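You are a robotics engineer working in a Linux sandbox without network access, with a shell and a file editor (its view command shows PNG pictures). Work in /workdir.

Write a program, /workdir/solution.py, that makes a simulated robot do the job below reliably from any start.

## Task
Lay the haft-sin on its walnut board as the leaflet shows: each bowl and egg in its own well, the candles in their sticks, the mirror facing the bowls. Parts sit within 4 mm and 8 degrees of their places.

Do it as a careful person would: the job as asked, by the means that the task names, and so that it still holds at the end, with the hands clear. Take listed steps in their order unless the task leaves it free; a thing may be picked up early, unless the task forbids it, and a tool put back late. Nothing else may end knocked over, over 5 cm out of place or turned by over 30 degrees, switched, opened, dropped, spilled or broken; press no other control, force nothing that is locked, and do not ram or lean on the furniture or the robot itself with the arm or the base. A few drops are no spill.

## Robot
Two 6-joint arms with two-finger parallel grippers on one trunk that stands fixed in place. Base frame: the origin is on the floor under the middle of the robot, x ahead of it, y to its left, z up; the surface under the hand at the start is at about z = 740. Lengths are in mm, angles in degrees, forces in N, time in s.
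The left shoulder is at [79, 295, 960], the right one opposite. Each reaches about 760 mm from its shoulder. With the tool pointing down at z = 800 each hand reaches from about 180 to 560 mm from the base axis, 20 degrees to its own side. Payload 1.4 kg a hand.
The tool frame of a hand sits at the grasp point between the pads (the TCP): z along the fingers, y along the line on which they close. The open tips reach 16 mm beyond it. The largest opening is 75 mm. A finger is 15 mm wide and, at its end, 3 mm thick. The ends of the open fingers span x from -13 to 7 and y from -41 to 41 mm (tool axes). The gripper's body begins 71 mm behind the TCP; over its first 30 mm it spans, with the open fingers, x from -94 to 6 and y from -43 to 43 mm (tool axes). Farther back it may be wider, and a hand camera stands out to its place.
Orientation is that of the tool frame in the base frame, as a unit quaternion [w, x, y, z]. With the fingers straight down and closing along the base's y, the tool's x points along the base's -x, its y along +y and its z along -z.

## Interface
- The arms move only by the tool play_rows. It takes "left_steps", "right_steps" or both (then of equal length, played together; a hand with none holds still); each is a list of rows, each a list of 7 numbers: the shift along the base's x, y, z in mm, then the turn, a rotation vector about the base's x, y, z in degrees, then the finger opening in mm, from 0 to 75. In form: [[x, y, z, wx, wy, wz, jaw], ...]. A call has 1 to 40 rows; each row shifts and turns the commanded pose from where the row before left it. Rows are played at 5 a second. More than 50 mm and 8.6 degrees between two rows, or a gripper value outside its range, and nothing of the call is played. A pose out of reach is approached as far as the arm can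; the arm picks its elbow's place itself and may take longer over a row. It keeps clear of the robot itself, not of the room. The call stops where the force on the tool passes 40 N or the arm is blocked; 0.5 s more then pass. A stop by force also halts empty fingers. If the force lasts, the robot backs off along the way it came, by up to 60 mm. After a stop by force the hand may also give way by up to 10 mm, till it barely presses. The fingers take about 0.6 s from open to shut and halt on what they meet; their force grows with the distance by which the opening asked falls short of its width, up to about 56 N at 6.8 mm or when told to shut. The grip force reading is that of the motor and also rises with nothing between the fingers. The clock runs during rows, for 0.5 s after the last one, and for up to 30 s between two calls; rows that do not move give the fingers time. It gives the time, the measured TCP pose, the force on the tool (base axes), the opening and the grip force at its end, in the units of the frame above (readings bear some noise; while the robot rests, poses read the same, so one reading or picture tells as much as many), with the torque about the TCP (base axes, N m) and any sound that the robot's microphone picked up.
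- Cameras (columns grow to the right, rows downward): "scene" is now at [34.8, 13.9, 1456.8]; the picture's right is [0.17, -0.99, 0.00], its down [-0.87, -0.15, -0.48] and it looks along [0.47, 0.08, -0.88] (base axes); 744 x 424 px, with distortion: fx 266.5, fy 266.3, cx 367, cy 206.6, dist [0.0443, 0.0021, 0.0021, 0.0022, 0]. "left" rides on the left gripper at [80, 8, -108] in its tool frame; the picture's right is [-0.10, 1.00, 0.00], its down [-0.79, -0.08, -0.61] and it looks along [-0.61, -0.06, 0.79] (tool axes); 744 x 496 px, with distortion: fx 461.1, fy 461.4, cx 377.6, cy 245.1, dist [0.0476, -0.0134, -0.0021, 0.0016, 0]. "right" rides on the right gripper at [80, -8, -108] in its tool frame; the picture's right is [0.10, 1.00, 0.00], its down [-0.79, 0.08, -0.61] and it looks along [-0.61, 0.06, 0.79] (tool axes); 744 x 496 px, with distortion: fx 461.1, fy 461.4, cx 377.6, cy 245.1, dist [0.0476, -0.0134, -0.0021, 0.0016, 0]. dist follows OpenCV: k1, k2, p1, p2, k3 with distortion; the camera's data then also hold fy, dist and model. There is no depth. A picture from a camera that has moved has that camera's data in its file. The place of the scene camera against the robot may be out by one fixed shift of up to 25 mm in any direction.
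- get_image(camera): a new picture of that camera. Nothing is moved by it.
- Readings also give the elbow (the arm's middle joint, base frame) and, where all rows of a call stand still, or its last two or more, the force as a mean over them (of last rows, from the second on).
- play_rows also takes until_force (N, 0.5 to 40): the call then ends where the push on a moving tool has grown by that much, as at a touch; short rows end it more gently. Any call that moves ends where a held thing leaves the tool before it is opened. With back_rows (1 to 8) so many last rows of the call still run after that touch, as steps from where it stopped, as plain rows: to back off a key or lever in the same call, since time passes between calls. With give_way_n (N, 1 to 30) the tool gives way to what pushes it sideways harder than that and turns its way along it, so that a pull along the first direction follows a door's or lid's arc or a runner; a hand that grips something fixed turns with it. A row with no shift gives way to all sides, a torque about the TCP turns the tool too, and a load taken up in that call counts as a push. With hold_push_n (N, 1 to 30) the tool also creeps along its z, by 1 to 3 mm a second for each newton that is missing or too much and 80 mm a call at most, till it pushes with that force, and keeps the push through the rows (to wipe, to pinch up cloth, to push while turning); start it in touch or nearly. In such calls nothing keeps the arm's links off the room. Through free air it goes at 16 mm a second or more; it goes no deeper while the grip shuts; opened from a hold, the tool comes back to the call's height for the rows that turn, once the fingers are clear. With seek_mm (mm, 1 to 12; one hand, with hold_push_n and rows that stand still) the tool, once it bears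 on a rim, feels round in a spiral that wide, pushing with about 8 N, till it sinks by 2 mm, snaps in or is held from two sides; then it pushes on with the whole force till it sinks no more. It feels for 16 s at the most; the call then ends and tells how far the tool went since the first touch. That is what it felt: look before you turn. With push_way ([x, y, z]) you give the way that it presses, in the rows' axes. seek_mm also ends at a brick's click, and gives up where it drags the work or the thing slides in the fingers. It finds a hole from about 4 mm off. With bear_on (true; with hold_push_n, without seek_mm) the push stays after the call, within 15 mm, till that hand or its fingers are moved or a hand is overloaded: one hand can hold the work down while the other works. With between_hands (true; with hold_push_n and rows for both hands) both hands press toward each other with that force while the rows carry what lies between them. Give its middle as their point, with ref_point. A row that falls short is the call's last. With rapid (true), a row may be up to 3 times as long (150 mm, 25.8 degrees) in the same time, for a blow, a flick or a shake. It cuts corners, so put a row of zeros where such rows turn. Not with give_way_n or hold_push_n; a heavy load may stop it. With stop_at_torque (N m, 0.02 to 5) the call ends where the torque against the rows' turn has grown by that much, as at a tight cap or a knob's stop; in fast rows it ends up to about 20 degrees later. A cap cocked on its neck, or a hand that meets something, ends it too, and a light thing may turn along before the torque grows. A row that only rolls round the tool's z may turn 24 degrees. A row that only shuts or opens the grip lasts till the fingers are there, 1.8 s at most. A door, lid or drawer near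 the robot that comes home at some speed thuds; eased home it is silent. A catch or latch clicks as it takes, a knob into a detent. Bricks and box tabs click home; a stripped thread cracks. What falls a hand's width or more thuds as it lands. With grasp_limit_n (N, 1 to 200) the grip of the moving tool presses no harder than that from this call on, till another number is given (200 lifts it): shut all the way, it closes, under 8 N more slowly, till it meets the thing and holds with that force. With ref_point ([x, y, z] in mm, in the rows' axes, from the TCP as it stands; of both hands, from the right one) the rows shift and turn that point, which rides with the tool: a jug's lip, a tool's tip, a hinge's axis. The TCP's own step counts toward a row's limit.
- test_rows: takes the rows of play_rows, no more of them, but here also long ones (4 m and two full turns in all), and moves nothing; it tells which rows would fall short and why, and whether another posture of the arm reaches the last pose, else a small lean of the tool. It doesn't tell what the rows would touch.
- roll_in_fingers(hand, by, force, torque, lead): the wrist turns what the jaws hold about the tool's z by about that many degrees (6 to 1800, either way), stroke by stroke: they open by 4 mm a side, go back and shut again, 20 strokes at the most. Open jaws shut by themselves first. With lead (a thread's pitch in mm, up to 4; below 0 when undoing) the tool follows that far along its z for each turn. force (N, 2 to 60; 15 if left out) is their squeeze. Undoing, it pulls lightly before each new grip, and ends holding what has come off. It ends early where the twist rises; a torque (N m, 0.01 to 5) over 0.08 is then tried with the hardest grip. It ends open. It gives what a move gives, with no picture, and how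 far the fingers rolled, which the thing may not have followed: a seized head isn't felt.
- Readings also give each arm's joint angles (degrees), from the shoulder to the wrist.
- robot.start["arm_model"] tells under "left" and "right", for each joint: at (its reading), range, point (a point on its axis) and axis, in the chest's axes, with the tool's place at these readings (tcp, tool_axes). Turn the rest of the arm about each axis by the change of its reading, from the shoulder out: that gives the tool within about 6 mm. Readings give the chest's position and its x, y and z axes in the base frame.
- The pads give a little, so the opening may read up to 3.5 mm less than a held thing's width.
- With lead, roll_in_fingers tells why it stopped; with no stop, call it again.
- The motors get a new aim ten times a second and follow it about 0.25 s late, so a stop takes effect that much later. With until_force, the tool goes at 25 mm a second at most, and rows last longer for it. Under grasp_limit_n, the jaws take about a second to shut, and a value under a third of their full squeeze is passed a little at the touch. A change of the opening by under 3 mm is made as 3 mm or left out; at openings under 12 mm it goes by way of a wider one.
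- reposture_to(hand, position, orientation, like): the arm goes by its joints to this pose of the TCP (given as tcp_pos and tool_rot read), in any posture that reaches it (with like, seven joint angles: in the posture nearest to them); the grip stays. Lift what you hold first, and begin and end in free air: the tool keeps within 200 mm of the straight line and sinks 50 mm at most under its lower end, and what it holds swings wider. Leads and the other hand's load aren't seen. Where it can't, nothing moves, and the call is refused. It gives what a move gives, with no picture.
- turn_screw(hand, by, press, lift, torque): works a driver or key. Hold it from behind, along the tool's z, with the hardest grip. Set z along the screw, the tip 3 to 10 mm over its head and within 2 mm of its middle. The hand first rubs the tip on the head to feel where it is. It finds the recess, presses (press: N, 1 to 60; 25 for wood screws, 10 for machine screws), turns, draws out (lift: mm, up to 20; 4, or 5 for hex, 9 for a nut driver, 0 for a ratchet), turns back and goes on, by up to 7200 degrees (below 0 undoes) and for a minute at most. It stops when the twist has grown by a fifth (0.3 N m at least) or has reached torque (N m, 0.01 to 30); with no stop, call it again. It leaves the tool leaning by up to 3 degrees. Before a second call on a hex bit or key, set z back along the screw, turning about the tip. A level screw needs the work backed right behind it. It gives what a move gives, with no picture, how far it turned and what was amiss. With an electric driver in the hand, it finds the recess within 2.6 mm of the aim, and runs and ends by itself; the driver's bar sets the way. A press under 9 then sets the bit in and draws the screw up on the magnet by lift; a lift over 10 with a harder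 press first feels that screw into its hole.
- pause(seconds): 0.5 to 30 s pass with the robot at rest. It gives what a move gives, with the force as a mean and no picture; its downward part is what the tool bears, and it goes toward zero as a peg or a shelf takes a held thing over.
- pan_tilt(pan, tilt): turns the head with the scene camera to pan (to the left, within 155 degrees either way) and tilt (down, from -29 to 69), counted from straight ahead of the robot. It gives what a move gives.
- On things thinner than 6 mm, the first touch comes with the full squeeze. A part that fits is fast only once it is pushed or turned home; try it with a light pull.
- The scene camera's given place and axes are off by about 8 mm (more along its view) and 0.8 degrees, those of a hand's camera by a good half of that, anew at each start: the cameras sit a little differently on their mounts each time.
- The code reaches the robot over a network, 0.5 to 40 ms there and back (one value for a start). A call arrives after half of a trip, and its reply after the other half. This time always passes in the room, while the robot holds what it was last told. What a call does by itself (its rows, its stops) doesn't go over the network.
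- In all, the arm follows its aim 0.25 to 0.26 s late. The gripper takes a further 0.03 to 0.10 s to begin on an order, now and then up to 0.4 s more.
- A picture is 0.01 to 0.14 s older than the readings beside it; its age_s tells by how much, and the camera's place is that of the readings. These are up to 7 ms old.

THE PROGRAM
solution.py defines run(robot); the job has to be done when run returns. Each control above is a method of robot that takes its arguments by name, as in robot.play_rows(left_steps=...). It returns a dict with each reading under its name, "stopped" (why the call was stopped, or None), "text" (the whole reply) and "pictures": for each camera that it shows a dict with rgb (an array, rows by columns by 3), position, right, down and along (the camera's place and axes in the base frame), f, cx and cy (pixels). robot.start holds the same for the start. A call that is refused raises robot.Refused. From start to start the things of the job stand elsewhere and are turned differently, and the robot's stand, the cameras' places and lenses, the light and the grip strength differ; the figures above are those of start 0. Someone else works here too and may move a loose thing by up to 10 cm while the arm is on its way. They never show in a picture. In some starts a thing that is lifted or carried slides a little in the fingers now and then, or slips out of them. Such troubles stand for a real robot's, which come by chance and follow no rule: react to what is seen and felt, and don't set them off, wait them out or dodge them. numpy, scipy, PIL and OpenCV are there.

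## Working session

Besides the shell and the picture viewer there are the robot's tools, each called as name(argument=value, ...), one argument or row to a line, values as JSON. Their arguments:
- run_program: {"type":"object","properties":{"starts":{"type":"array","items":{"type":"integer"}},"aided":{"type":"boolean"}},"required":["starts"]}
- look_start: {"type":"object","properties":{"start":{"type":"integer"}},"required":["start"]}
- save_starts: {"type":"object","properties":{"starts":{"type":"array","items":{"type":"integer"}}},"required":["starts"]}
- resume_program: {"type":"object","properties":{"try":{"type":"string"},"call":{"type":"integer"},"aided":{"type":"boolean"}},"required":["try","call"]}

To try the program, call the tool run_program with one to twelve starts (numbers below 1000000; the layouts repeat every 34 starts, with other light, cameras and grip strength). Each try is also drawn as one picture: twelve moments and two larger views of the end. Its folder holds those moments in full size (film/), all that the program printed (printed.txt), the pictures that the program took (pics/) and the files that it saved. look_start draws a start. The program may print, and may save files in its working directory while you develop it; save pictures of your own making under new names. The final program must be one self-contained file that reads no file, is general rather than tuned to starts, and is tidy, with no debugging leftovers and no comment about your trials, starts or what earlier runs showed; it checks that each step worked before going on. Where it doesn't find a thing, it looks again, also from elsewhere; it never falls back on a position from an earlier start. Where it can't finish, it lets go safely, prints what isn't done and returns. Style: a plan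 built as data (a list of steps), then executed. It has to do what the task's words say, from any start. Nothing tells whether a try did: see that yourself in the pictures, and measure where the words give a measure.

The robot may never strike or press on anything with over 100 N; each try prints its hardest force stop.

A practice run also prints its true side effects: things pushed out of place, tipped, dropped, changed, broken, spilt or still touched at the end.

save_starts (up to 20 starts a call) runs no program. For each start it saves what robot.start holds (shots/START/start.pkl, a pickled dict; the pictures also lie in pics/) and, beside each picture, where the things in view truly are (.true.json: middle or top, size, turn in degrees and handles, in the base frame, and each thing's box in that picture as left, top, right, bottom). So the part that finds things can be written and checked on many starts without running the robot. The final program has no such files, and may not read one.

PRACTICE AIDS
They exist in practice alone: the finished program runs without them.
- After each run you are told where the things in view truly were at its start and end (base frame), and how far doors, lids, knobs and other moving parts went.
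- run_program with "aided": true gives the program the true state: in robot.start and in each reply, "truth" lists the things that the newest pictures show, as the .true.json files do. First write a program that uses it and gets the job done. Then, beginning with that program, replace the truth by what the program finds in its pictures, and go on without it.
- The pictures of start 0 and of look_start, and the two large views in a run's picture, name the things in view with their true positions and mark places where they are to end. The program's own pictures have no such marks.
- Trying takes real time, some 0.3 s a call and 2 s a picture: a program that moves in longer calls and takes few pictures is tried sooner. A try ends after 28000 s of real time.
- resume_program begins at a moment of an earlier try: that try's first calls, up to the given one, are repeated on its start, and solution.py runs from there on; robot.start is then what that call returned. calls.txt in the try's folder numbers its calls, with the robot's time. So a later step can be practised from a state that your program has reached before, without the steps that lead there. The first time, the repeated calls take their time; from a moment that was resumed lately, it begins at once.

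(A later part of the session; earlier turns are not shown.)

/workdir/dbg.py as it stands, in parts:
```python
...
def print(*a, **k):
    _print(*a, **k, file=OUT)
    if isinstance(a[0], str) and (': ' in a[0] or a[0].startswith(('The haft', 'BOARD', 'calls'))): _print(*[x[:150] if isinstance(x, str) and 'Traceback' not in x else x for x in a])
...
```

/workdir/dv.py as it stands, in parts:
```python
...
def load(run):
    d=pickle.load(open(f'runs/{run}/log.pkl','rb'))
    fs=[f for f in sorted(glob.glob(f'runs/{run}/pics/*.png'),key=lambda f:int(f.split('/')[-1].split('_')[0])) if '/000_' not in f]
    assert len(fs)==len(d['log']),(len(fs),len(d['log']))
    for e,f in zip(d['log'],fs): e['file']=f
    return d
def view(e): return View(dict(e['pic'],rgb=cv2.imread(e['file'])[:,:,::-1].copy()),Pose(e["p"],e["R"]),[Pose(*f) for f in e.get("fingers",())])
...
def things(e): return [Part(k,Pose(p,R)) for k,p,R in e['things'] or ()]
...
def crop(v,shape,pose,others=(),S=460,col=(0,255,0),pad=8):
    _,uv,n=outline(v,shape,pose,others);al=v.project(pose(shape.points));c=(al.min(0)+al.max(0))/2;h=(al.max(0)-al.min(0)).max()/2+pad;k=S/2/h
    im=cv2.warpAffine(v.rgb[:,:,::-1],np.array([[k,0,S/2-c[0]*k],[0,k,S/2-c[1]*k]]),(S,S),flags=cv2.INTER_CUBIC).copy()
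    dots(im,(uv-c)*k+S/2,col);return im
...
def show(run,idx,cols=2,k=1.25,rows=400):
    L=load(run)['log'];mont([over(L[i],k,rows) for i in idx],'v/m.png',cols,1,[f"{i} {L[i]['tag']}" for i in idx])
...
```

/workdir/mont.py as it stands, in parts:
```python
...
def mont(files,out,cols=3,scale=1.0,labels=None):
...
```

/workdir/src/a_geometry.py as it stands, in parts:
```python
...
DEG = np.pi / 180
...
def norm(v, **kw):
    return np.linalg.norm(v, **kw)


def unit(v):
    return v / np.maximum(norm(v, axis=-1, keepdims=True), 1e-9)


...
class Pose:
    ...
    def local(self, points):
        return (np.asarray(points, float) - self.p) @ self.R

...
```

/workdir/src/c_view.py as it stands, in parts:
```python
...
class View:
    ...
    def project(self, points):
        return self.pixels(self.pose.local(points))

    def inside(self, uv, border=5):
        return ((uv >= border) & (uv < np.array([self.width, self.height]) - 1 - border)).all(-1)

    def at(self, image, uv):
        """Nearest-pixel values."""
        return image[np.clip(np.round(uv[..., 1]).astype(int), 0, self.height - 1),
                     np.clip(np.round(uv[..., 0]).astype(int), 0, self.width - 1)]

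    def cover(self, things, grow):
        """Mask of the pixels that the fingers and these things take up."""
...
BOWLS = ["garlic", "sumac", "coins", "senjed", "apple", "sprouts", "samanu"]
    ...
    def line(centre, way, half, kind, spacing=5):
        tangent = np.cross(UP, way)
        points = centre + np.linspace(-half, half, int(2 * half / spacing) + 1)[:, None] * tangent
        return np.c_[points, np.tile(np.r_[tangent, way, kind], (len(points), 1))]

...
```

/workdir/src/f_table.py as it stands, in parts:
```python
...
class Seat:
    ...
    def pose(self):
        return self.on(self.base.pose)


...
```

View /workdir/start0/pics/000_scene.png

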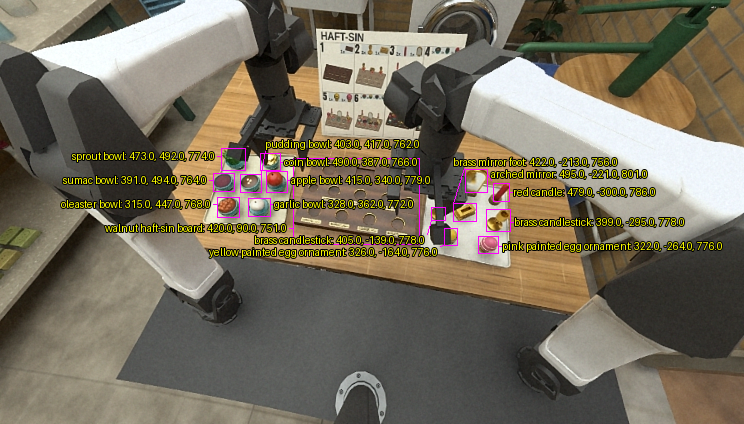

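```bash
cd /workdir; cat dv.py cm.py mont.py; ls runs/018_start102; grep -n "pink" runs/018_start102/log.txt | head -60
```

```text
import sys,glob,pickle,json,os
from mont import mont
exec(''.join(open(f).read() for f in sorted(glob.glob('/workdir/src/*.py'))))
np.set_printoptions(precision=2,suppress=True,linewidth=200)
def load(run):
    d=pickle.load(open(f'runs/{run}/log.pkl','rb'))
    fs=[f for f in sorted(glob.glob(f'runs/{run}/pics/*.png'),key=lambda f:int(f.split('/')[-1].split('_')[0])) if '/000_' not in f]
    assert len(fs)==len(d['log']),(len(fs),len(d['log']))
    for e,f in zip(d['log'],fs): e['file']=f
    return d
def view(e): return View(dict(e['pic'],rgb=cv2.imread(e['file'])[:,:,::-1].copy()),Pose(e["p"],e["R"]),[Pose(*f) for f in e.get("fingers",())])
def rect(v,c,half,z0,z1,s=8,side=None,step=10,up=UP):
    c=np.array(c,float)
    if side is None: side=unit(np.cross(c-v.pose.p,UP))
    a,b=np.meshgrid(np.arange(-half*s,half*s)/s,z1-np.arange((z1-z0)*s)/s)
    uv=v.project(c+a[...,None]*side+b[...,None]*up).astype(np.float32)
    im=cv2.remap(v.rgb[:,:,::-1],uv,None,cv2.INTER_CUBIC).copy();o=im.copy()
    for x in range(-half//step*step,half,step): cv2.line(o,((x+half)*s,0),((x+half)*s,9999),(0,255,0));cv2.putText(im,str(x),((x+half)*s,12),0,.45,(0,0,255),1)
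    for z in range(z0//step*step,z1,step): cv2.line(o,(0,(z1-z)*s),(9999,(z1-z)*s),(0,255,0));cv2.putText(im,str(z),(0,(z1-z)*s),0,.45,(0,0,255),1)
    return cv2.addWeighted(im,.65,o,.35,0)
def truth(d,n,k=0):
    t=[t for t in d['truth'] if n in t['name']][k];return np.array([*t['centre'][:2],744.])
def arms(d,s):
    class Rb: start=pickle.load(open(f'shots/{s}/start.pkl','rb'))
    A={h:Arm(Rb,h) for h in('left','right')}
    for h,a in A.items(): a.cal=d['cal'][h];a.camera_design=Pose(*d['design'][h])
    return A
KIND={'garlic bowl':'garlic','sumac bowl':'sumac','coin bowl':'coins','oleaster bowl':'senjed','apple bowl':'apple','sprout bowl':'sprouts','pudding bowl':'samanu','pink painted egg ornament':'pink egg','yellow painted egg ornament':'yellow egg','brass candlestick':'stick','red candle':'candle','brass mirror foot':'foot','arched mirror':'mirror'}
def tpose(t):
    k=KIND[t['name']];return Pose.upright([*t['centre'][:2],t['foot_top_z'][0]],(t['yaw']+90)*DEG if k in('foot','mirror') else 0)
def things(e): return [Part(k,Pose(p,R)) for k,p,R in e['things'] or ()]
def dots(im,uv,col,r=1.):
    for u in uv:
        if np.abs(u).max()<5000: cv2.circle(im,(int(u[0]*16),int(u[1]*16)),int(16*r),col,-1,cv2.LINE_AA,4)
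def crop(v,shape,pose,others=(),S=460,col=(0,255,0),pad=8):
    _,uv,n=outline(v,shape,pose,others);al=v.project(pose(shape.points));c=(al.min(0)+al.max(0))/2;h=(al.max(0)-al.min(0)).max()/2+pad;k=S/2/h
    im=cv2.warpAffine(v.rgb[:,:,::-1],np.array([[k,0,S/2-c[0]*k],[0,k,S/2-c[1]*k]]),(S,S),flags=cv2.INTER_CUBIC).copy()
    dots(im,(uv-c)*k+S/2,col);return im
def over(e,k=1.25,rows=400,T=None,flip=False):
    v=view(e);im=cv2.resize(v.rgb[:rows,:,::-1],None,fx=k,fy=k,interpolation=cv2.INTER_CUBIC).copy();T=T or things(e);o=(k-1)/2
    if e['board']:
        uv=v.project(Pose(*e['board'])(MARKS[0]));dots(im,uv[v.at(v.cover(T,0),uv)==0]*k+o,(255,255,0),.8)
    for t in T: dots(im,outline(v,t.shape,t.pose,[u for u in T if u is not t])[1]*k+o,(0,255,0),.7)
    return im
def show(run,idx,cols=2,k=1.25,rows=400):
    L=load(run)['log'];mont([over(L[i],k,rows) for i in idx],'v/m.png',cols,1,[f"{i} {L[i]['tag']}" for i in idx])
def truths(L):
    T=[]
    for e in L[::-1]:
        for t in e['truth']:
            if not any(u['name']==t['name'] and norm(np.subtract(u['centre'],t['centre']))<3 for u in T): T.append(t)
    B=[t for t in T if 'board' in t['name']][-1];b=Pose(*L[-1]['board'])
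    to=b@Pose.upright(np.array(B['centre'])+[0,0,11],(B['yaw']+90)*DEG).inv()
    return b,[Part(KIND[t['name']],to@tpose(t)) for t in T if t['name'] in KIND]
from dv import *
import re
def replay(run):
    d=load(run)
    class Rb: start=d['start']
    A={h:Arm(Rb,h) for h in('left','right')};out=[]
    at={h:A[h].chain(A[h].q)[0] for h in A}
    for c,n,k,r in d['play']:
        if n!='play_rows': continue
        h='left' if 'left_steps' in k else 'right';a=A[h];qs=[]
        for row in k[h+'_steps']:
            at[h]=at[h].moved(np.r_[row[:3],np.array(row[3:6])*DEG]);qs.append(a.link_angles(at[h].p,at[h].R))
        a.read(r)
        if r['stopped']: at[h]=a.chain(a.q)[0]
        out.append((c,h,np.array(qs),a.q.copy(),r))
    return out
if __name__=='__main__':
    np.set_printoptions(precision=1)
    for c,h,qs,q,r in replay(sys.argv[1]):
        if int(sys.argv[3])<=c<=int(sys.argv[4]) and h[0]==sys.argv[2]:
            extra=[l for l in r['text'].split('\n') if not re.match(r'(left|right)[_ ]|time_s|chest|head',l)]
            print(c,len(qs),q/DEG,(qs[-1]-q)/DEG,r[h+'_wrist_force'],*extra)
import sys,cv2,numpy as np
def mont(files,out,cols=3,scale=1.0,labels=None):
    ims=[cv2.imread(f) if isinstance(f,str) else f for f in files]
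    h=max(i.shape[0] for i in ims); w=max(i.shape[1] for i in ims)
    rows=(len(ims)+cols-1)//cols
    M=np.zeros((rows*h,cols*w,3),np.uint8)
    for k,i in enumerate(ims):
        M[k//cols*h:k//cols*h+i.shape[0],k%cols*w:k%cols*w+i.shape[1]]=i
        if labels: cv2.putText(M,str(labels[k]),(k%cols*w+5,k//cols*h+20),0,0.7,(0,255,255),2)
    if scale!=1: M=cv2.resize(M,None,fx=scale,fy=scale,interpolation=cv2.INTER_AREA if scale<1 else cv2.INTER_CUBIC)
    cv2.imwrite(out,M)
if __name__=='__main__':
    mont(sys.argv[4:],sys.argv[1],int(sys.argv[2]),float(sys.argv[3]),labels=[f.split('/')[-1][:-4] for f in sys.argv[4:]])
calls.txt
film
film.png
log.pkl
log.txt
pics
printed.txt
solution.py
34:candidate pink egg [ -98.5 -354.1  -19.4] [-0. -0. -0.] 0.69 0.76 1.0
35:candidate pink egg [-35.8 393.1 -17.7] [-0. -0.  0.] 0.64 0.45 1.0
62:stock sumac:0.86 foot:0.85 apple:0.83 samanu:0.82 stick:0.81 candle:0.81 garlic:0.81 mirror:0.80 sprouts:0.79 candle:0.79 stick:0.76 pink egg:0.76 coins:0.75 senjed:0.75 yellow egg:0.73
152:== foot pink egg right 25 stopover 2
153:#39 c137 pick pink egg [-0.2  0.8 -0.1] [-0. -0.  0.] 265.0
154:refit pink egg [-0.8 -1.3 -0.1] [ 0. -0.  0.] 0.83
155:grasp pink egg [0.6 0.2 1.1] [ 0.  -0.5  1. ] 1.14 36.7
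156:#40 c143 pick pink egg [-1.7  0.9 -0.9] [-0.3  0.1 -0.1] 129.0
157:gripped pink egg [-0.8  1.2  1.5] [ 0.   0.1 -0. ] 0.71
158:#41 c146 aim pink egg [ 0.8 -0.2 -0.3] [ 0.  -0.1 -0. ] 212.0
159:hold pink egg [-0.2 -0.3  0.4] [ 0.4  0.4 -0.1] 0.7
161:#42 c148 aim pink egg [ 0.5 -0.5 -0. ] [-0.  -0.1 -0.2] 224.0
162:hold pink egg [-0.4  0.   0.2] [ 0.  -1.1 -0. ] 0.72
170:hold pink egg [-0.4 -0.  -0.2] [-0.  -1.1  0. ] 0.88
172:#44 c158 carry_out pink egg [-0.3  0.2 -0.4] [-0.  -0.   0.1] 218.0
173:seated? pink egg [ 1.7  0.4 -1.5] [ 0. -0.  0.] 0.72
408:== pink egg pink egg left 30 pink egg 3
409:#90 c429 pick pink egg [ 0.2 -0.2  0.1] [-0.1 -0.   0. ] 355.0
410:refit pink egg [ 2.  -0.9 -0.1] [-0. -0. -0.] 0.59
411:grasp pink egg [ 0.5 -0.6  1.4] [-0.2 -0.5 -0.4] 1.24 37.2
412:#91 c434 pick pink egg [ 0.1  0.1 -0.6] [-0.   0.1  0.1] 339.0
413:gripped pink egg [ 1.9  0.1 -0.2] [ 0.1 -0.3 -0.1] 0.8
414:#92 c437 aim pink egg [-0.2 -0.1 -0.1] [-0.1  0.1  0.1] 310.0
415:hold pink egg [-0.4 -0.   0.7] [ 0.1 -0.7 -0. ] 0.72
416:aim pink egg [-3.6  1.3 11.4] [-0.2  0.2  0.4] 11.34
417:#93 c440 aim pink egg [-0.2 -0.1 -0.2] [0.1 0.1 0.1] 283.0
418:hold pink egg [-0.9 -0.1  0.5] [ 0.1 -1.6 -0. ] 0.75
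419:aim pink egg [-0.1 -1.  -0.9] [-1.3 -1.3 -0.5] 1.58
420:#94 c443 aim pink egg [-0.1  0.1 -0.7] [0.1 0.1 0.1] 271.0
421:hold pink egg [-2.1 -0.1  0.3] [ 0.3 -4.6 -0.2] 0.71
422:aim pink egg [ 0.7 -0.8 -0.5] [-4.2 -3.5  1. ] 3.19
423:#95 c453 aim pink egg [ 0.2 -0.3 -0.1] [-0.  -0.  -0.1] 254.0
424:hold pink egg [-0.5  0.1 -0.3] [-0.1 -1.6 -0. ] 0.71
425:aim pink egg [ 0.1 -1.3  2.5] [-1.5 -2.5  2.6] 2.41
426:#96 c459 aim pink egg [-0.   0.2  0.1] [0.1 0.1 0.1] 253.0
427:hold pink egg [-0.1  0.1 -0.2] [-0.2 -0.5  0. ] 0.75
428:aim pink egg [-0.8  1.3 -0.7] [-0.3 -1.8  3.3] 1.68
439:hold pink egg [ 3.3  0.2 -1.4] [-0.1  4.9  0. ] 0.72
440:pressed pink egg [ 2.4 -2.8  2.1] [0. 0. 0.] 2.6
441:#98 c473 carry_out pink egg [-0.3 -0.1 -0.9] [-0.   0.   0.1] 414.0
442:seated? pink egg [ 1.4 -1.4  5.1] [ 1.8  0.2 -0. ] 0.65
444:seated? pink egg [ 3.7 -5.   2.7] [ 3.   0.6 -0. ] 0.49
446:seated? pink egg [ 2.3 -4.9  1.9] [ 1.6  1.1 -0. ] 0.45
447:pink egg: the pink egg isn't in its place; trying again
449:seated? pink egg [ 3.3 -5.   3. ] [ 2.5  1.4 -0. ] 0.75
451:seated? pink egg [ 2.8 -5.4  1.6] [ 3.2  1.2 -0. ] 0.45
452:candidate pink egg [  5.9 135.9  -0.1] [ 0. -0. -0.] 0.74 0.57 1.0
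453:FOUND pink egg [ 1.9 -7.1  8. ] 0.5726495726495726
454:== pink egg pink egg left 30 pink egg 10
455:#103 c484 pick pink egg [-0.1  0.5  0.1] [ 0.2  0.2 -0. ] 51.0
456:refit pink egg [ -1.5 -10.9  -0.1] [ 0. -0. -0.] 0.33
457:pink egg: the pink egg isn't where it was; trying again
459:seated? pink egg [ 2.9 -5.2  3.3] [ 2.6  1.3 -0. ] 0.67
461:seated? pink egg [ 3.5 -5.6  3. ] [ 3.2  1.4 -0. ] 0.53
462:candidate pink egg [  6.7 135.6  -1.2] [-0. -0.  0.] 0.72 0.55 1.0
463:FOUND pink egg [ 0.8 -0.3  0. ] 0.5512820512820513
464:== pink egg pink egg left 40 pink egg 12
465:#106 c491 pick pink egg [-0.1 -0.5  0.2] [-0.1 -0.   0. ] 428.0
466:refit pink egg [-3.2 10.4 -0.2] [-0. -0. -0.] 0.35
467:pink egg: the pink egg isn't where it was; trying again
```

```bash
cd /workdir; sed -n 428,442p runs/018_start102/log.txt; export OMP_NUM_THREADS=1; python3 - <<'E'
from dv import *
show('018_start102',[93,96,97,98,99,101],2,1.0,496)
L=load('018_start102')['log']
for i in (91,96,97,98,99):
    print(i,[(t['centre'],t.get('tilt'),t.get('foot_top_z')) for t in L[i]['truth'] if 'pink' in t['name']], L[i]['q']/DEG)
print([t for t in L[97]['truth'] if 'pink' in t['name']])
E
```

```text
aim pink egg [-0.8  1.3 -0.7] [-0.3 -1.8  3.3] 1.68
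  lower  [0.7 1.1 1.4] [-0.4 -2.2  3.3] 0.0 -2.5 -0.3 0.8
  lower  [0.3 1.1 0.5] [-0.3 -2.   3.3] 1.7 -2.7 0.3 1.7
  lower  [-0.5  1.3 -1.4] [-0.3 -1.8  3.3] 2.83 -2.6 0.1 2.6
  lower  [-0.5  1.3 -1.7] [-0.3 -1.7  3.3] 4.66 -3.6 0.3 4.4
  lower  [-0.3  1.2 -1.7] [-0.3 -1.8  3.3] 6.61 -1.9 0.7 4.4
  lower  [-0.1  1.2 -1.8] [-0.3 -1.8  3.3] 8.09 -3.9 -0.5 5.8
  press  [ 3.6 -4.6  2.9] [-1.4 -2.2  1.4] 5.4 -1.6 -1.0 1.9
  press  [ 2.2 -2.3  0.8] [-1.3 -2.3  1. ] 5.9 -3.8 0.0 6.0
  press  [ 2.2 -2.2  0.4] [-1.1 -2.3  0.6] 8.34 -4.0 0.3 9.3
#97 c469 standoff  [ 0.4 -0.6  1.3] [-0.1 -0.1 -0. ] 249.0
hold pink egg [ 3.3  0.2 -1.4] [-0.1  4.9  0. ] 0.72
pressed pink egg [ 2.4 -2.8  2.1] [0. 0. 0.] 2.6
#98 c473 carry_out pink egg [-0.3 -0.1 -0.9] [-0.   0.   0.1] 414.0
seated? pink egg [ 1.4 -1.4  5.1] [ 1.8  0.2 -0. ] 0.65
91 [([350.0, 170.0, 794.0], 0, [762.0, 825.0])] [ 22.68   7.03 145.3   -5.78  81.3  -11.7 ]
96 [([427.0, 232.0, 797.0], 7, [763.0, 832.0])] [  8.19  20.91 122.33  13.92  74.61 -39.3 ]
97 [([428.0, 227.0, 788.0], 16, [750.0, 825.0])] [  8.41  23.49 121.93  12.42  73.19 -41.6 ]
98 [([428.0, 227.0, 788.0], 16, [750.0, 825.0])] [  5.16  11.02 120.52  26.8   71.62 -45.1 ]
99 [([428.0, 227.0, 788.0], 16, [750.0, 825.0])] [ 11.22   9.28 116.61  35.82  87.39  -1.1 ]
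[{'name': 'pink painted egg ornament', 'centre': [428.0, 227.0, 788.0], 'size': [39.0, 39.0, 63.0], 'yaw': -86.0, 'tilt': 16, 'foot_top_z': [750.0, 825.0]}]
```

View /workdir/v/m.png

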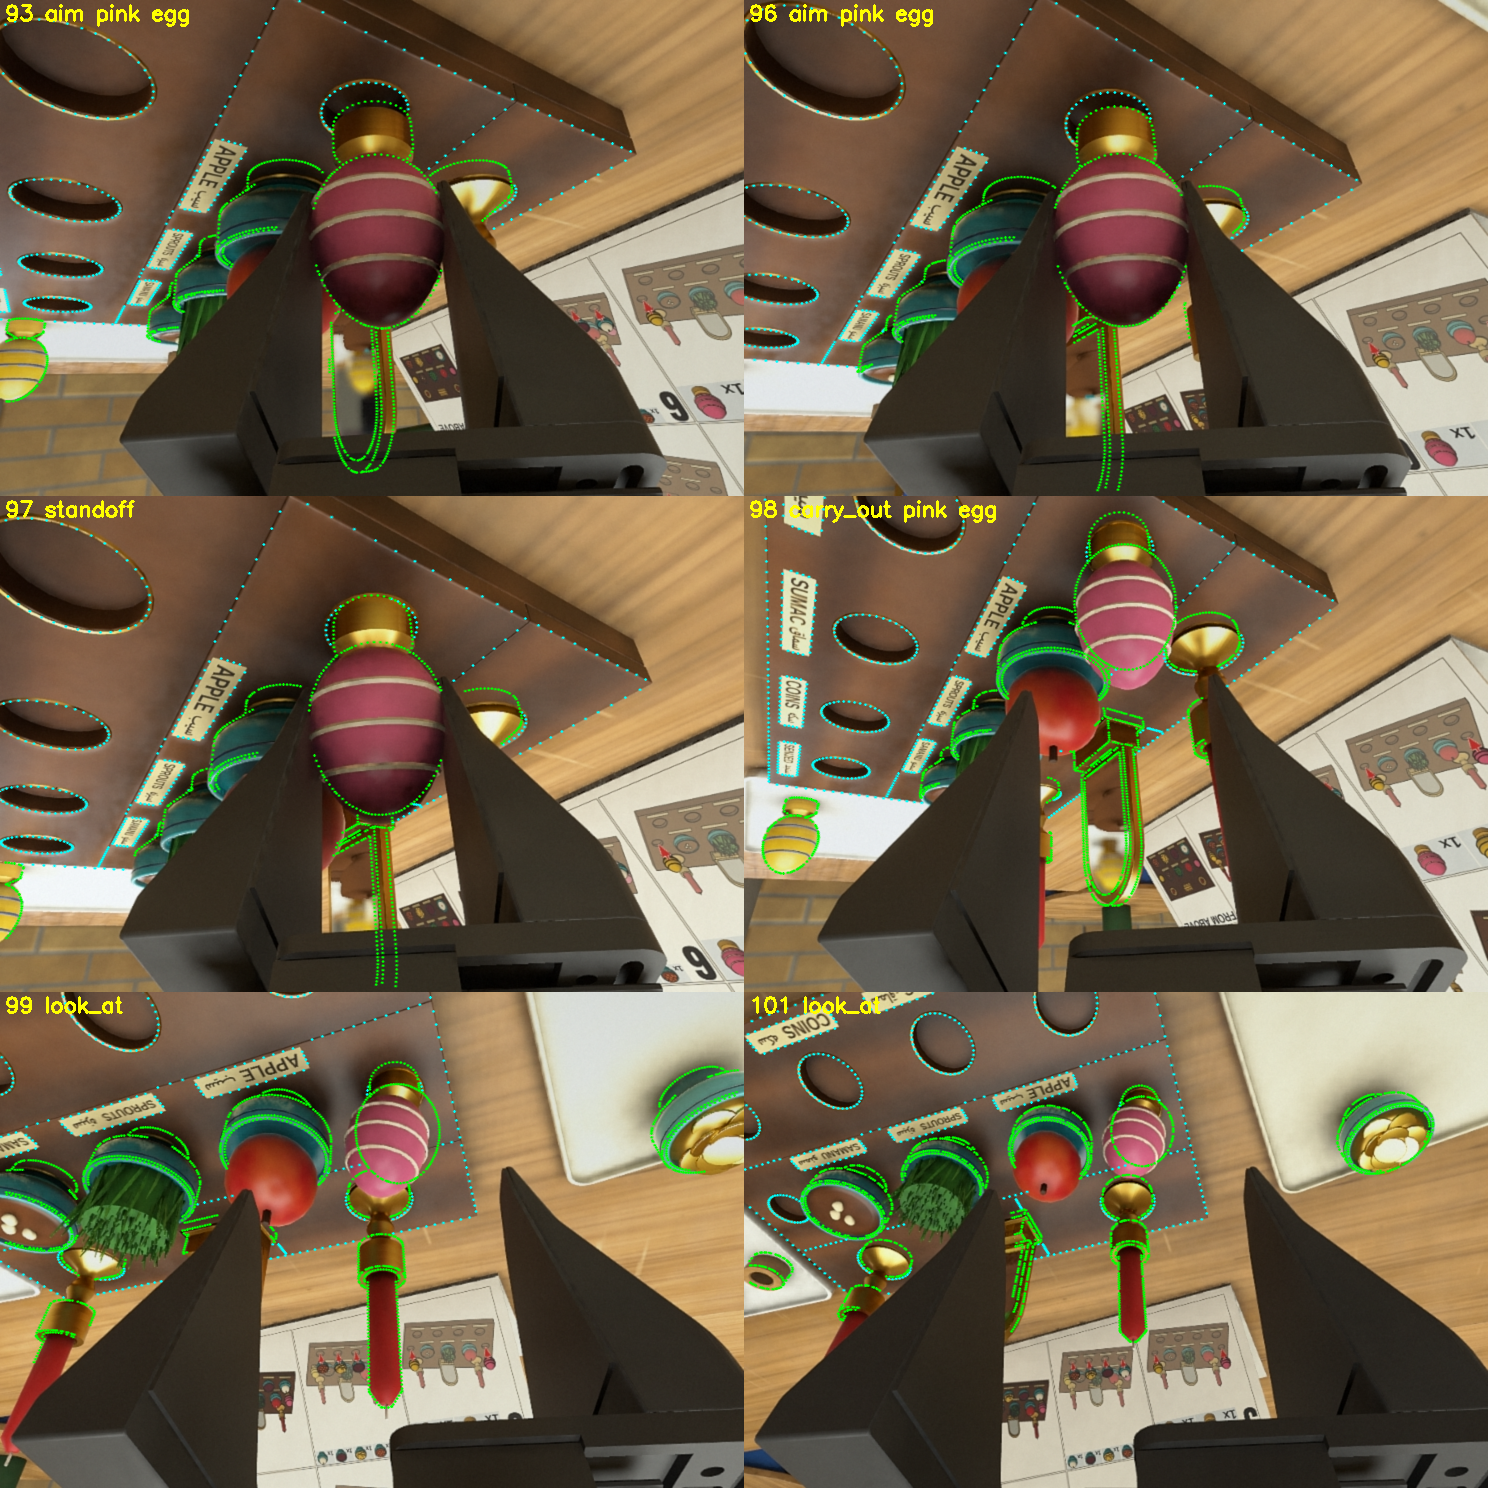

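```bash
cd /workdir; grep -n "^==\|: " runs/018_start120/log.txt | head -40; awk '/^== right stick/{c++} c==1' runs/018_start120/log.txt | head -70
```

```text
62:== left stick stick left 30 left stick 1
115:== right stick stick right 30 right stick 1
252:right stick: the stick doesn't go into its place; trying again
271:== right stick stick right 30 right stick 1
404:right stick: the stick doesn't go into its place; trying again
424:== right stick stick right 30 right stick 1
595:right stick: the stick doesn't go into its place; trying again
612:== right stick stick right 30 right stick 1
721:== foot foot right 15 stopover 3
743:== foot foot left 15 foot 2
775:== left candle candle left 40 left candle 3
818:== right candle candle right 35 right candle 2
864:== mirror pink egg right 15 stopover 0
885:== mirror yellow egg right 15 stopover 0
910:== mirror mirror right 65 mirror 18
948:== apple apple left 25 apple 2
1012:== sprouts sprouts left 25 sprouts 1
1037:== samanu samanu left 40 samanu 7
1061:== pink egg pink egg left 25 pink egg 4
1086:== yellow egg yellow egg right 35 yellow egg 2
1115:== garlic garlic left 15 garlic 0
1139:== sumac sumac left 15 sumac 0
1164:== coins coins left 20 coins 0
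1193:== senjed senjed left 15 senjed 0
== right stick stick right 30 right stick 1
#32 c98 pick stick [-0.  -0.1 -0. ] [-0.  0. -0.] 33.0
refit stick [ 1.9  1.  -0.3] [-0. -0. -0.] 0.53
grasp stick [0.9 0.5 1.3] [ 0.1 -0.3  0. ] 1.37 26.5
#33 c103 pick stick
gripped stick [-1.1  1.6  0.1] [-0.  -0.8  0. ] 0.71
#34 c106 aim stick [-1.6  0.4  0.1] [0.  0.1 0.3] 185.0
hold stick [ 0.4 -0.  -0.1] [ 0.  -0.5 -0.1] 0.6
hold+ stick [ 0.4 -0.  -0.1] [ 0.  -0.5 -0.1] 0.6
aim right stick [-10.6  -0.2   4.9] [-0.7  1.1  0.4] 12.25
#35 c110 aim stick [-0.2 -0.6 -0.1] [-0.  -0.1 -0.1] 152.0
hold stick [-0.1 -0.1 -0.4] [-0.  -0.2 -0. ] 0.63
hold+ stick [-6.  -0.4  6.7] [ 0.2 -0.8 -0.1] 0.57
aim right stick [ 0.2 -1.7 -1.2] [ 0.1 -0.3 -0.4] 1.57
#36 c114 aim stick [-0.1 -0.8 -0.7] [-0.1  0.  -0.1] 153.0
hold stick [-0. -0. -0.] [ 0.   0.1 -0. ] 0.63
hold+ stick [-5.5 -0.   6.2] [ 0.1 -0.8 -0. ] 0.59
aim right stick [ 0.  -1.4 -1. ] [-0.  -0.3 -0.4] 1.24
  lower  [0.8 0.2 3.1] [ 0.4 -0.5 -0.3] 0.0 -3.8 -3.0 -1.4
  lower  [0.9 0.  3. ] [ 0.4 -0.5 -0.3] 1.63 -2.5 -1.6 -0.6
  lower  [-0.4 -1.1 -1.9] [ 0.1 -0.1 -0.3] 0.0 -2.8 -2.5 -0.7
  lower  [-0.6 -1.3 -2.3] [ 0.1 -0.1 -0.3] 1.38 -5.0 -3.2 -1.3
  lower  [-0.1 -1.2 -2.9] [ 0.1 -0.1 -0.3] 1.24 -2.1 -0.7 -0.2
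  press  [-0.4 -0.5  2.6] [ 0.1 -0.  -0.3] 1.87 1.0 0.7 0.1
  press  [-0.2 -0.6 -0.8] [ 0.   0.  -0.2] 1.48 -1.4 -0.6 2.1
  press  [-0.  -0.7 -0.9] [ 0.   0.  -0.3] 3.7 -2.2 -1.1 3.5
  press  [-0.4 -0.4 -1.2] [-0.1 -0.   0. ] 5.82 -4.0 -2.6 4.0
  press  [-0.2 -0.3 -1.4] [-0.  -0.   0.1] 8.57 -2.0 -1.5 5.8
#37 c125 standoff  [ 0.1 -0.7  1.6] [ 0. -0.  0.] 163.0
hold stick [-1.7  0.2  2.2] [-0.   0.2 -0. ] 0.66
hold+ stick [-4.8  0.   5.5] [ 0.1 -0.5 -0.1] 0.82
pressed right stick [ 5.3  3.7 -1.7] [0. 0. 0.] 0.61
#38 c127 aim stick [-0.4 -0.6 -0.6] [-0.1  0.1  0.1] 172.0
hold stick [ 1.8 -0.1 -1.4] [0. 1. 0.] 0.54
hold+ stick [ 1.2 -0.1 -0.5] [0.  1.2 0. ] 0.57
aim right stick [-1.7 -1.3 -5.6] [-1.4  1.7  0.3] 1.88
#39 c134 aim stick [0.1 0.1 0.1] [ 0.1 -0.1  0. ] 164.0
hold stick [ 0.2  0.1 -0.3] [-0.1  0.1  0. ] 0.55
hold+ stick [ 3.7  0.  -3.5] [ 0.1  3.5 -0.1] 0.62
aim right stick [ 0.5  0.8 -0.1] [-0.9  1.3  0.2] 1.26
  lower  [3.1 3.  4.2] [-0.4  0.7  0.2] 0.0 -2.5 -0.8 -0.7
  lower  [3.2 2.7 4. ] [-0.4  0.7  0.2] 0.55 -1.7 -0.8 -0.7
  lower  [2.1 1.9 0.6] [-0.7  1.   0.2] 0.0 -3.5 -1.9 -0.1
  lower  [2.1 1.8 0.3] [-0.7  1.   0.1] 2.32 -1.8 -2.0 -0.4
  lower  [ 1.4  1.1 -2.4] [-0.8  1.2  0.1] 2.81 -3.0 -2.2 -1.3
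  lower  [ 1.3  1.1 -3. ] [-0.9  1.3  0.1] 2.98 -0.2 -1.0 1.5
  press  [1.3 0.8 4.7] [-0.9  1.3  0. ] 5.26 -2.3 -1.5 3.1
  press  [1.4 0.9 4.5] [-0.9  1.3  0.1] 8.59 -0.4 -0.4 3.4
  press  [1.8 1.3 4.3] [-0.8  1.2  0.1] 11.63 -1.5 -1.2 4.6
#40 c144 standoff  [ 0.2 -0.1  1.6] [ 0.1 -0.1  0.2] 165.0
hold stick [ 0.9  0.1 -0.9] [-0.1  0.4  0. ] 0.7
pressed right stick [0.8 0.8 6.2] [0. 0. 0.] 1.81
#41 c146 aim stick [-0.1 -0.2 -0.3] [0.  0.1 0.1] 174.0
hold stick [-0.3 -0.5  0.5] [ 0.4  0.1 -0.2] 0.72
aim right stick [-5.6 -4.4 -6.6] [-2.3  2.7  0.2] 5.3
#42 c154 aim stick [-0.5  0.  -0.7] [-0.  -0.   0.1] 162.0
hold stick [ 0.3  0.4 -0.4] [-0.3  0.1  0.2] 0.55
hold+ stick [-3.2  0.1  3. ] [-0.1 -1.6  0.1] 0.55
aim right stick [-1.3  0.1 -1.7] [-1.2  2.1  0.3] 1.6
#43 c161 aim stick [-0.1  0.  -0.6] [ 0.1 -0.   0.1] 163.0
hold stick [0.  0.1 0. ] [-0.1  0.1  0.1] 0.54
hold+ stick [ 2.5  0.  -3.2] [-0.1 -0.3  0. ] 0.62
aim right stick [-2.6 -1.3  1.8] [-0.7  1.4  0.4] 3.7
#44 c165 aim stick [ 0.4 -0.2  0.9] [ 0.1 -0.2 -0. ] 144.0
hold stick [ 0.1 -0.   0. ] [-0.1  0.1 -0. ] 0.65
hold+ stick [ 0.2 -0.1 -2.2] [-0.2 -1.5  0.1] 0.66
aim right stick [ 1.6 -0.1  1.3] [-0.5  0.5  0.3] 1.39
  lower  [3.  1.  6.1] [-0.2  0.1  0.3] 0.0 -1.2 -1.8 0.0
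  lower  [2.9 0.8 5.9] [-0.2  0.1  0.3] 1.95 -2.7 -2.6 -0.8
  lower  [ 1.7 -0.1  1.3] [-0.4  0.5  0.3] 0.0 -4.0 -2.6 -0.4
```

```bash
cd /workdir; export OMP_NUM_THREADS=1; python3 - <<'E'
from dv import *
L=load('018_start120')['log']
ims=[];lab=[]
for i in (32,33,36,37,40,44):
    e=L[i];v=view(e);T=things(e)
    k=e['load'] if e['load'] is not None else min(range(len(T)),key=lambda k:norm(T[k].pose.p-e['tool'][0]) if T[k].kind=='stick' else 1e9)
    ims.append(crop(v,T[k].shape,T[k].pose,[],500,pad=25));lab.append(i)
    print(i,[(t['centre'],t.get('tilt')) for t in e['truth'] if 'stick' in t['name']],T[k].pose([0,0,34]))
mont(ims,'v/m.png',3,1,lab)
E
```

```text
32 [([545.0, 252.0, 788.0], 0), ([476.0, -245.0, 778.0], 0)] [ 478.81 -244.67  778.  ]
33 [([545.0, 252.0, 788.0], 0), ([476.0, -243.0, 778.0], 0)] [ 480.71 -243.48  777.73]
36 [([545.0, 252.0, 788.0], 0), ([535.0, 28.0, 800.0], 1)] [536.09  29.63 800.94]
37 [([545.0, 252.0, 788.0], 0), ([534.0, 28.0, 788.0], 1)] [534.6   29.41 787.17]
40 [([545.0, 252.0, 788.0], 0), ([533.0, 28.0, 795.0], 3)] [537.46  30.67 792.08]
44 [([545.0, 252.0, 788.0], 0), ([538.0, 30.0, 802.0], 1)] [538.64  31.08 800.94]
```

View /workdir/v/m.png

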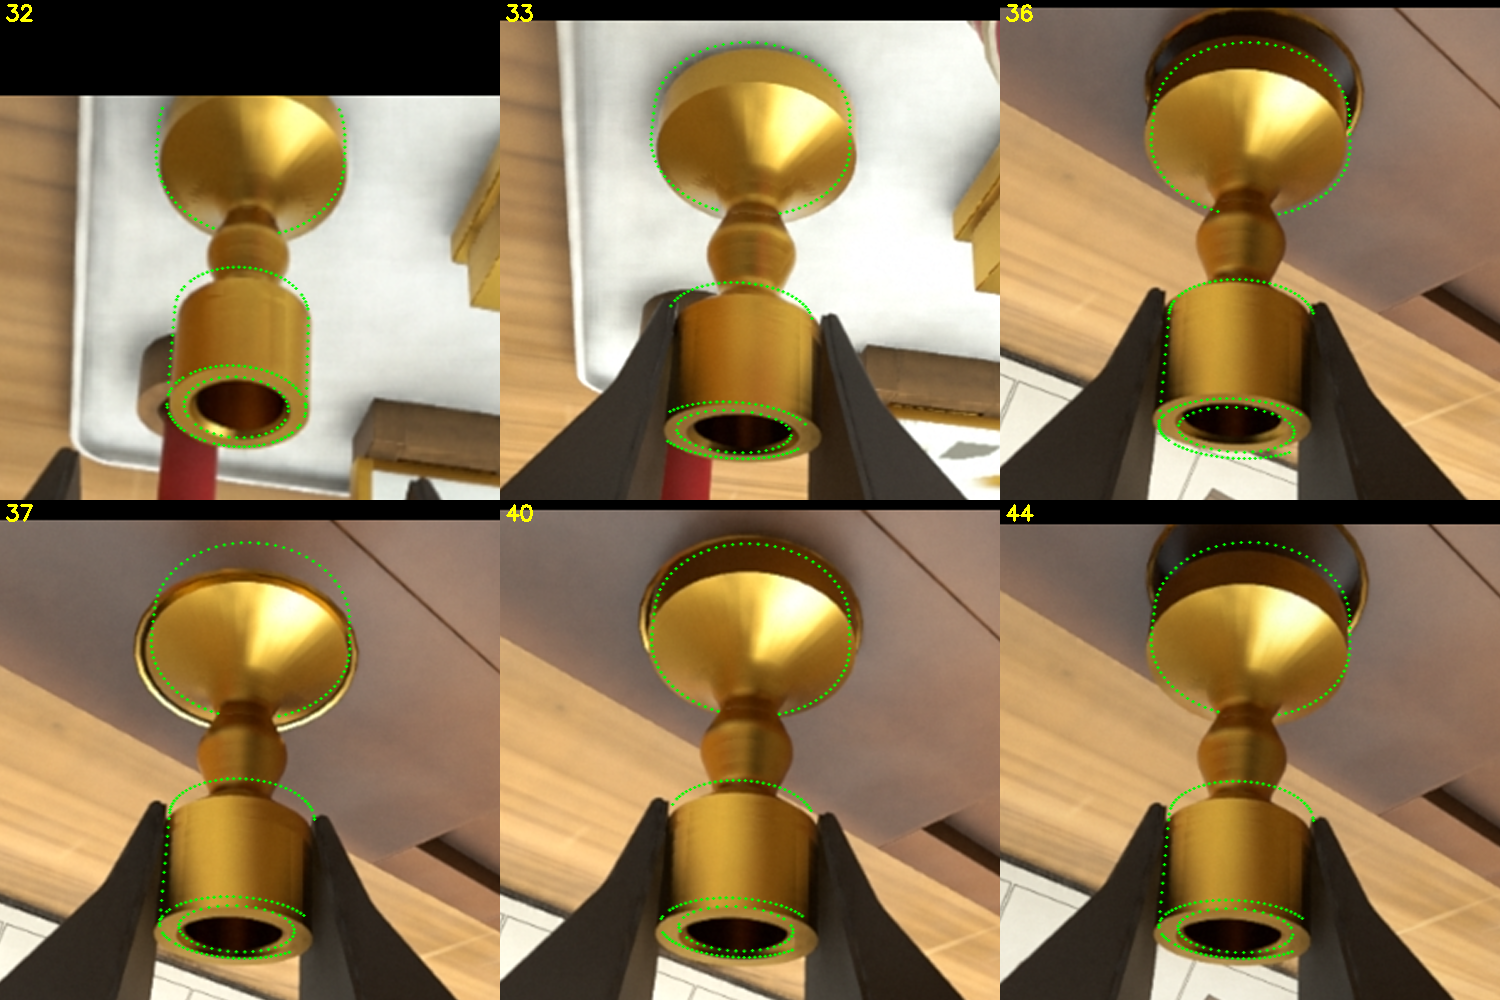

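```bash
cd /workdir; export OMP_NUM_THREADS=1; cat > hough.py <<'E'
from dv import *
def seated_views(kinds,runs,maxd=300):
    for run in runs:
        L=load(run)['log']
        for i,e in enumerate(L):
            if not e['tracked'] or not e['things']: continue
            T=things(e);v=None
            for k,t in enumerate(T):
                if t.kind in kinds and k!=e['load'] and abs(t.pose.p[2]-754)<.01 and norm(t.pose.p-e['p'])<maxd:
                    v=v or view(e)
                    if v.inside(v.project(t.pose(t.shape.points))).mean()>.8: yield run,i,v,t,[u for u in T if u is not t]
if __name__=='__main__':
    runs=['018_start%d'%s for s in (107,108,115,120,126,102)]
    out=[]
    for kinds,H,Rm in ((['stick'],75,26),(['pink egg','yellow egg'],70,26),(BOWLS,45,32)):
        r,z=np.meshgrid(np.arange(2,Rm,.25),np.arange(0,H,.25));acc=np.zeros(r.shape);cnt=np.zeros(r.shape)+1e-6;n=0
        for run,i,v,t,others in seated_views(kinds,runs):
            n+=1
            if n>150: break
            eye=t.pose.local(v.pose.p);a0=np.arctan2(eye[1],eye[0])
            sm=cv2.GaussianBlur(v.colours,(0,0),.5);gx,gy=(cv2.Sobel(sm,cv2.CV_32F,*d)/8 for d in((1,0),(0,1)))
            hid=v.cover([u for u in others if norm(u.pose.p-v.pose.p)<norm(t.pose.p-v.pose.p) or u.kind=='candle'],2)
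            for a in a0+np.linspace(-1.45,1.45,15):
                P=np.stack([r*np.cos(a),r*np.sin(a),z],-1);uv=v.project(t.pose(P));d=unit(v.project(t.pose(P+.1*np.array([-np.sin(a),np.cos(a),0])))-uv)
                m=uv.astype(np.float32);X,Y=(cv2.remap(g,m,None,cv2.INTER_LINEAR) for g in(gx,gy))
                s=norm(X*d[...,1:]-Y*d[...,:1],axis=-1)-norm(X*d[...,:1]+Y*d[...,1:],axis=-1);ok=v.inside(uv)&(v.at(hid,uv)==0)
                acc+=np.tanh(np.maximum(s,0)/15)*ok;cnt+=ok
        M=acc/cnt;print(kinds[0],n)
        pk=(M==cv2.dilate(M,np.ones((7,7))))&(M>.3)
        for q in sorted(zip(M[pk],r[pk],z[pk]),reverse=True)[:14]: print('  %.2f r %.2f z %.2f'%q)
        im=cv2.resize(np.uint8(np.clip(M[::-1]/M.max(),0,1)*255),None,fx=3,fy=3,interpolation=cv2.INTER_LINEAR);im=cv2.applyColorMap(im,cv2.COLORMAP_INFERNO)
        for x in range(5,Rm,5): cv2.line(im,((x-2)*12,0),((x-2)*12,9999),(0,120,0));cv2.putText(im,str(x),((x-2)*12,12),0,.45,(255,255,255),1)
        for y in range(0,H,5): cv2.line(im,(0,(H-y)*12),(9999,(H-y)*12),(0,120,0));cv2.putText(im,str(y),(0,(H-y)*12),0,.45,(255,255,255),1)
        out.append(im)
    mont(out,'v/m.png',3)
E
time python3 hough.py
```

```text
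stick 151
  0.86 r 19.75 z 9.25
  0.84 r 21.00 z 8.25
  0.76 r 8.75 z 67.75
  0.55 r 2.25 z 71.00
  0.55 r 13.00 z 48.00
  0.53 r 13.25 z 68.25
  0.42 r 2.50 z 65.75
  0.41 r 5.50 z 74.75
  0.41 r 2.00 z 74.00
  0.33 r 5.75 z 41.50
  0.32 r 2.00 z 16.50
  0.31 r 4.50 z 20.50
pink egg 106
  0.81 r 16.00 z 50.75
  0.78 r 16.25 z 49.25
  0.77 r 19.25 z 40.00
  0.75 r 19.25 z 38.25
  0.68 r 19.00 z 27.50
  0.66 r 18.50 z 29.00
  0.63 r 12.25 z 10.75
  0.62 r 13.50 z 8.25
  0.49 r 10.75 z 16.00
  0.41 r 7.50 z 5.75
  0.36 r 2.50 z 11.75
  0.36 r 2.00 z 67.50
  0.34 r 2.00 z 8.75
garlic 151
  0.82 r 26.75 z 35.25
  0.82 r 25.25 z 35.75
  0.56 r 17.75 z 8.25
  0.50 r 27.00 z 31.00
  0.44 r 25.50 z 19.00
  0.38 r 26.50 z 7.25
  0.37 r 21.00 z 14.25
  0.36 r 19.00 z 12.50
real	0m40.986s
user	0m40.378s
sys	0m0.416s
```

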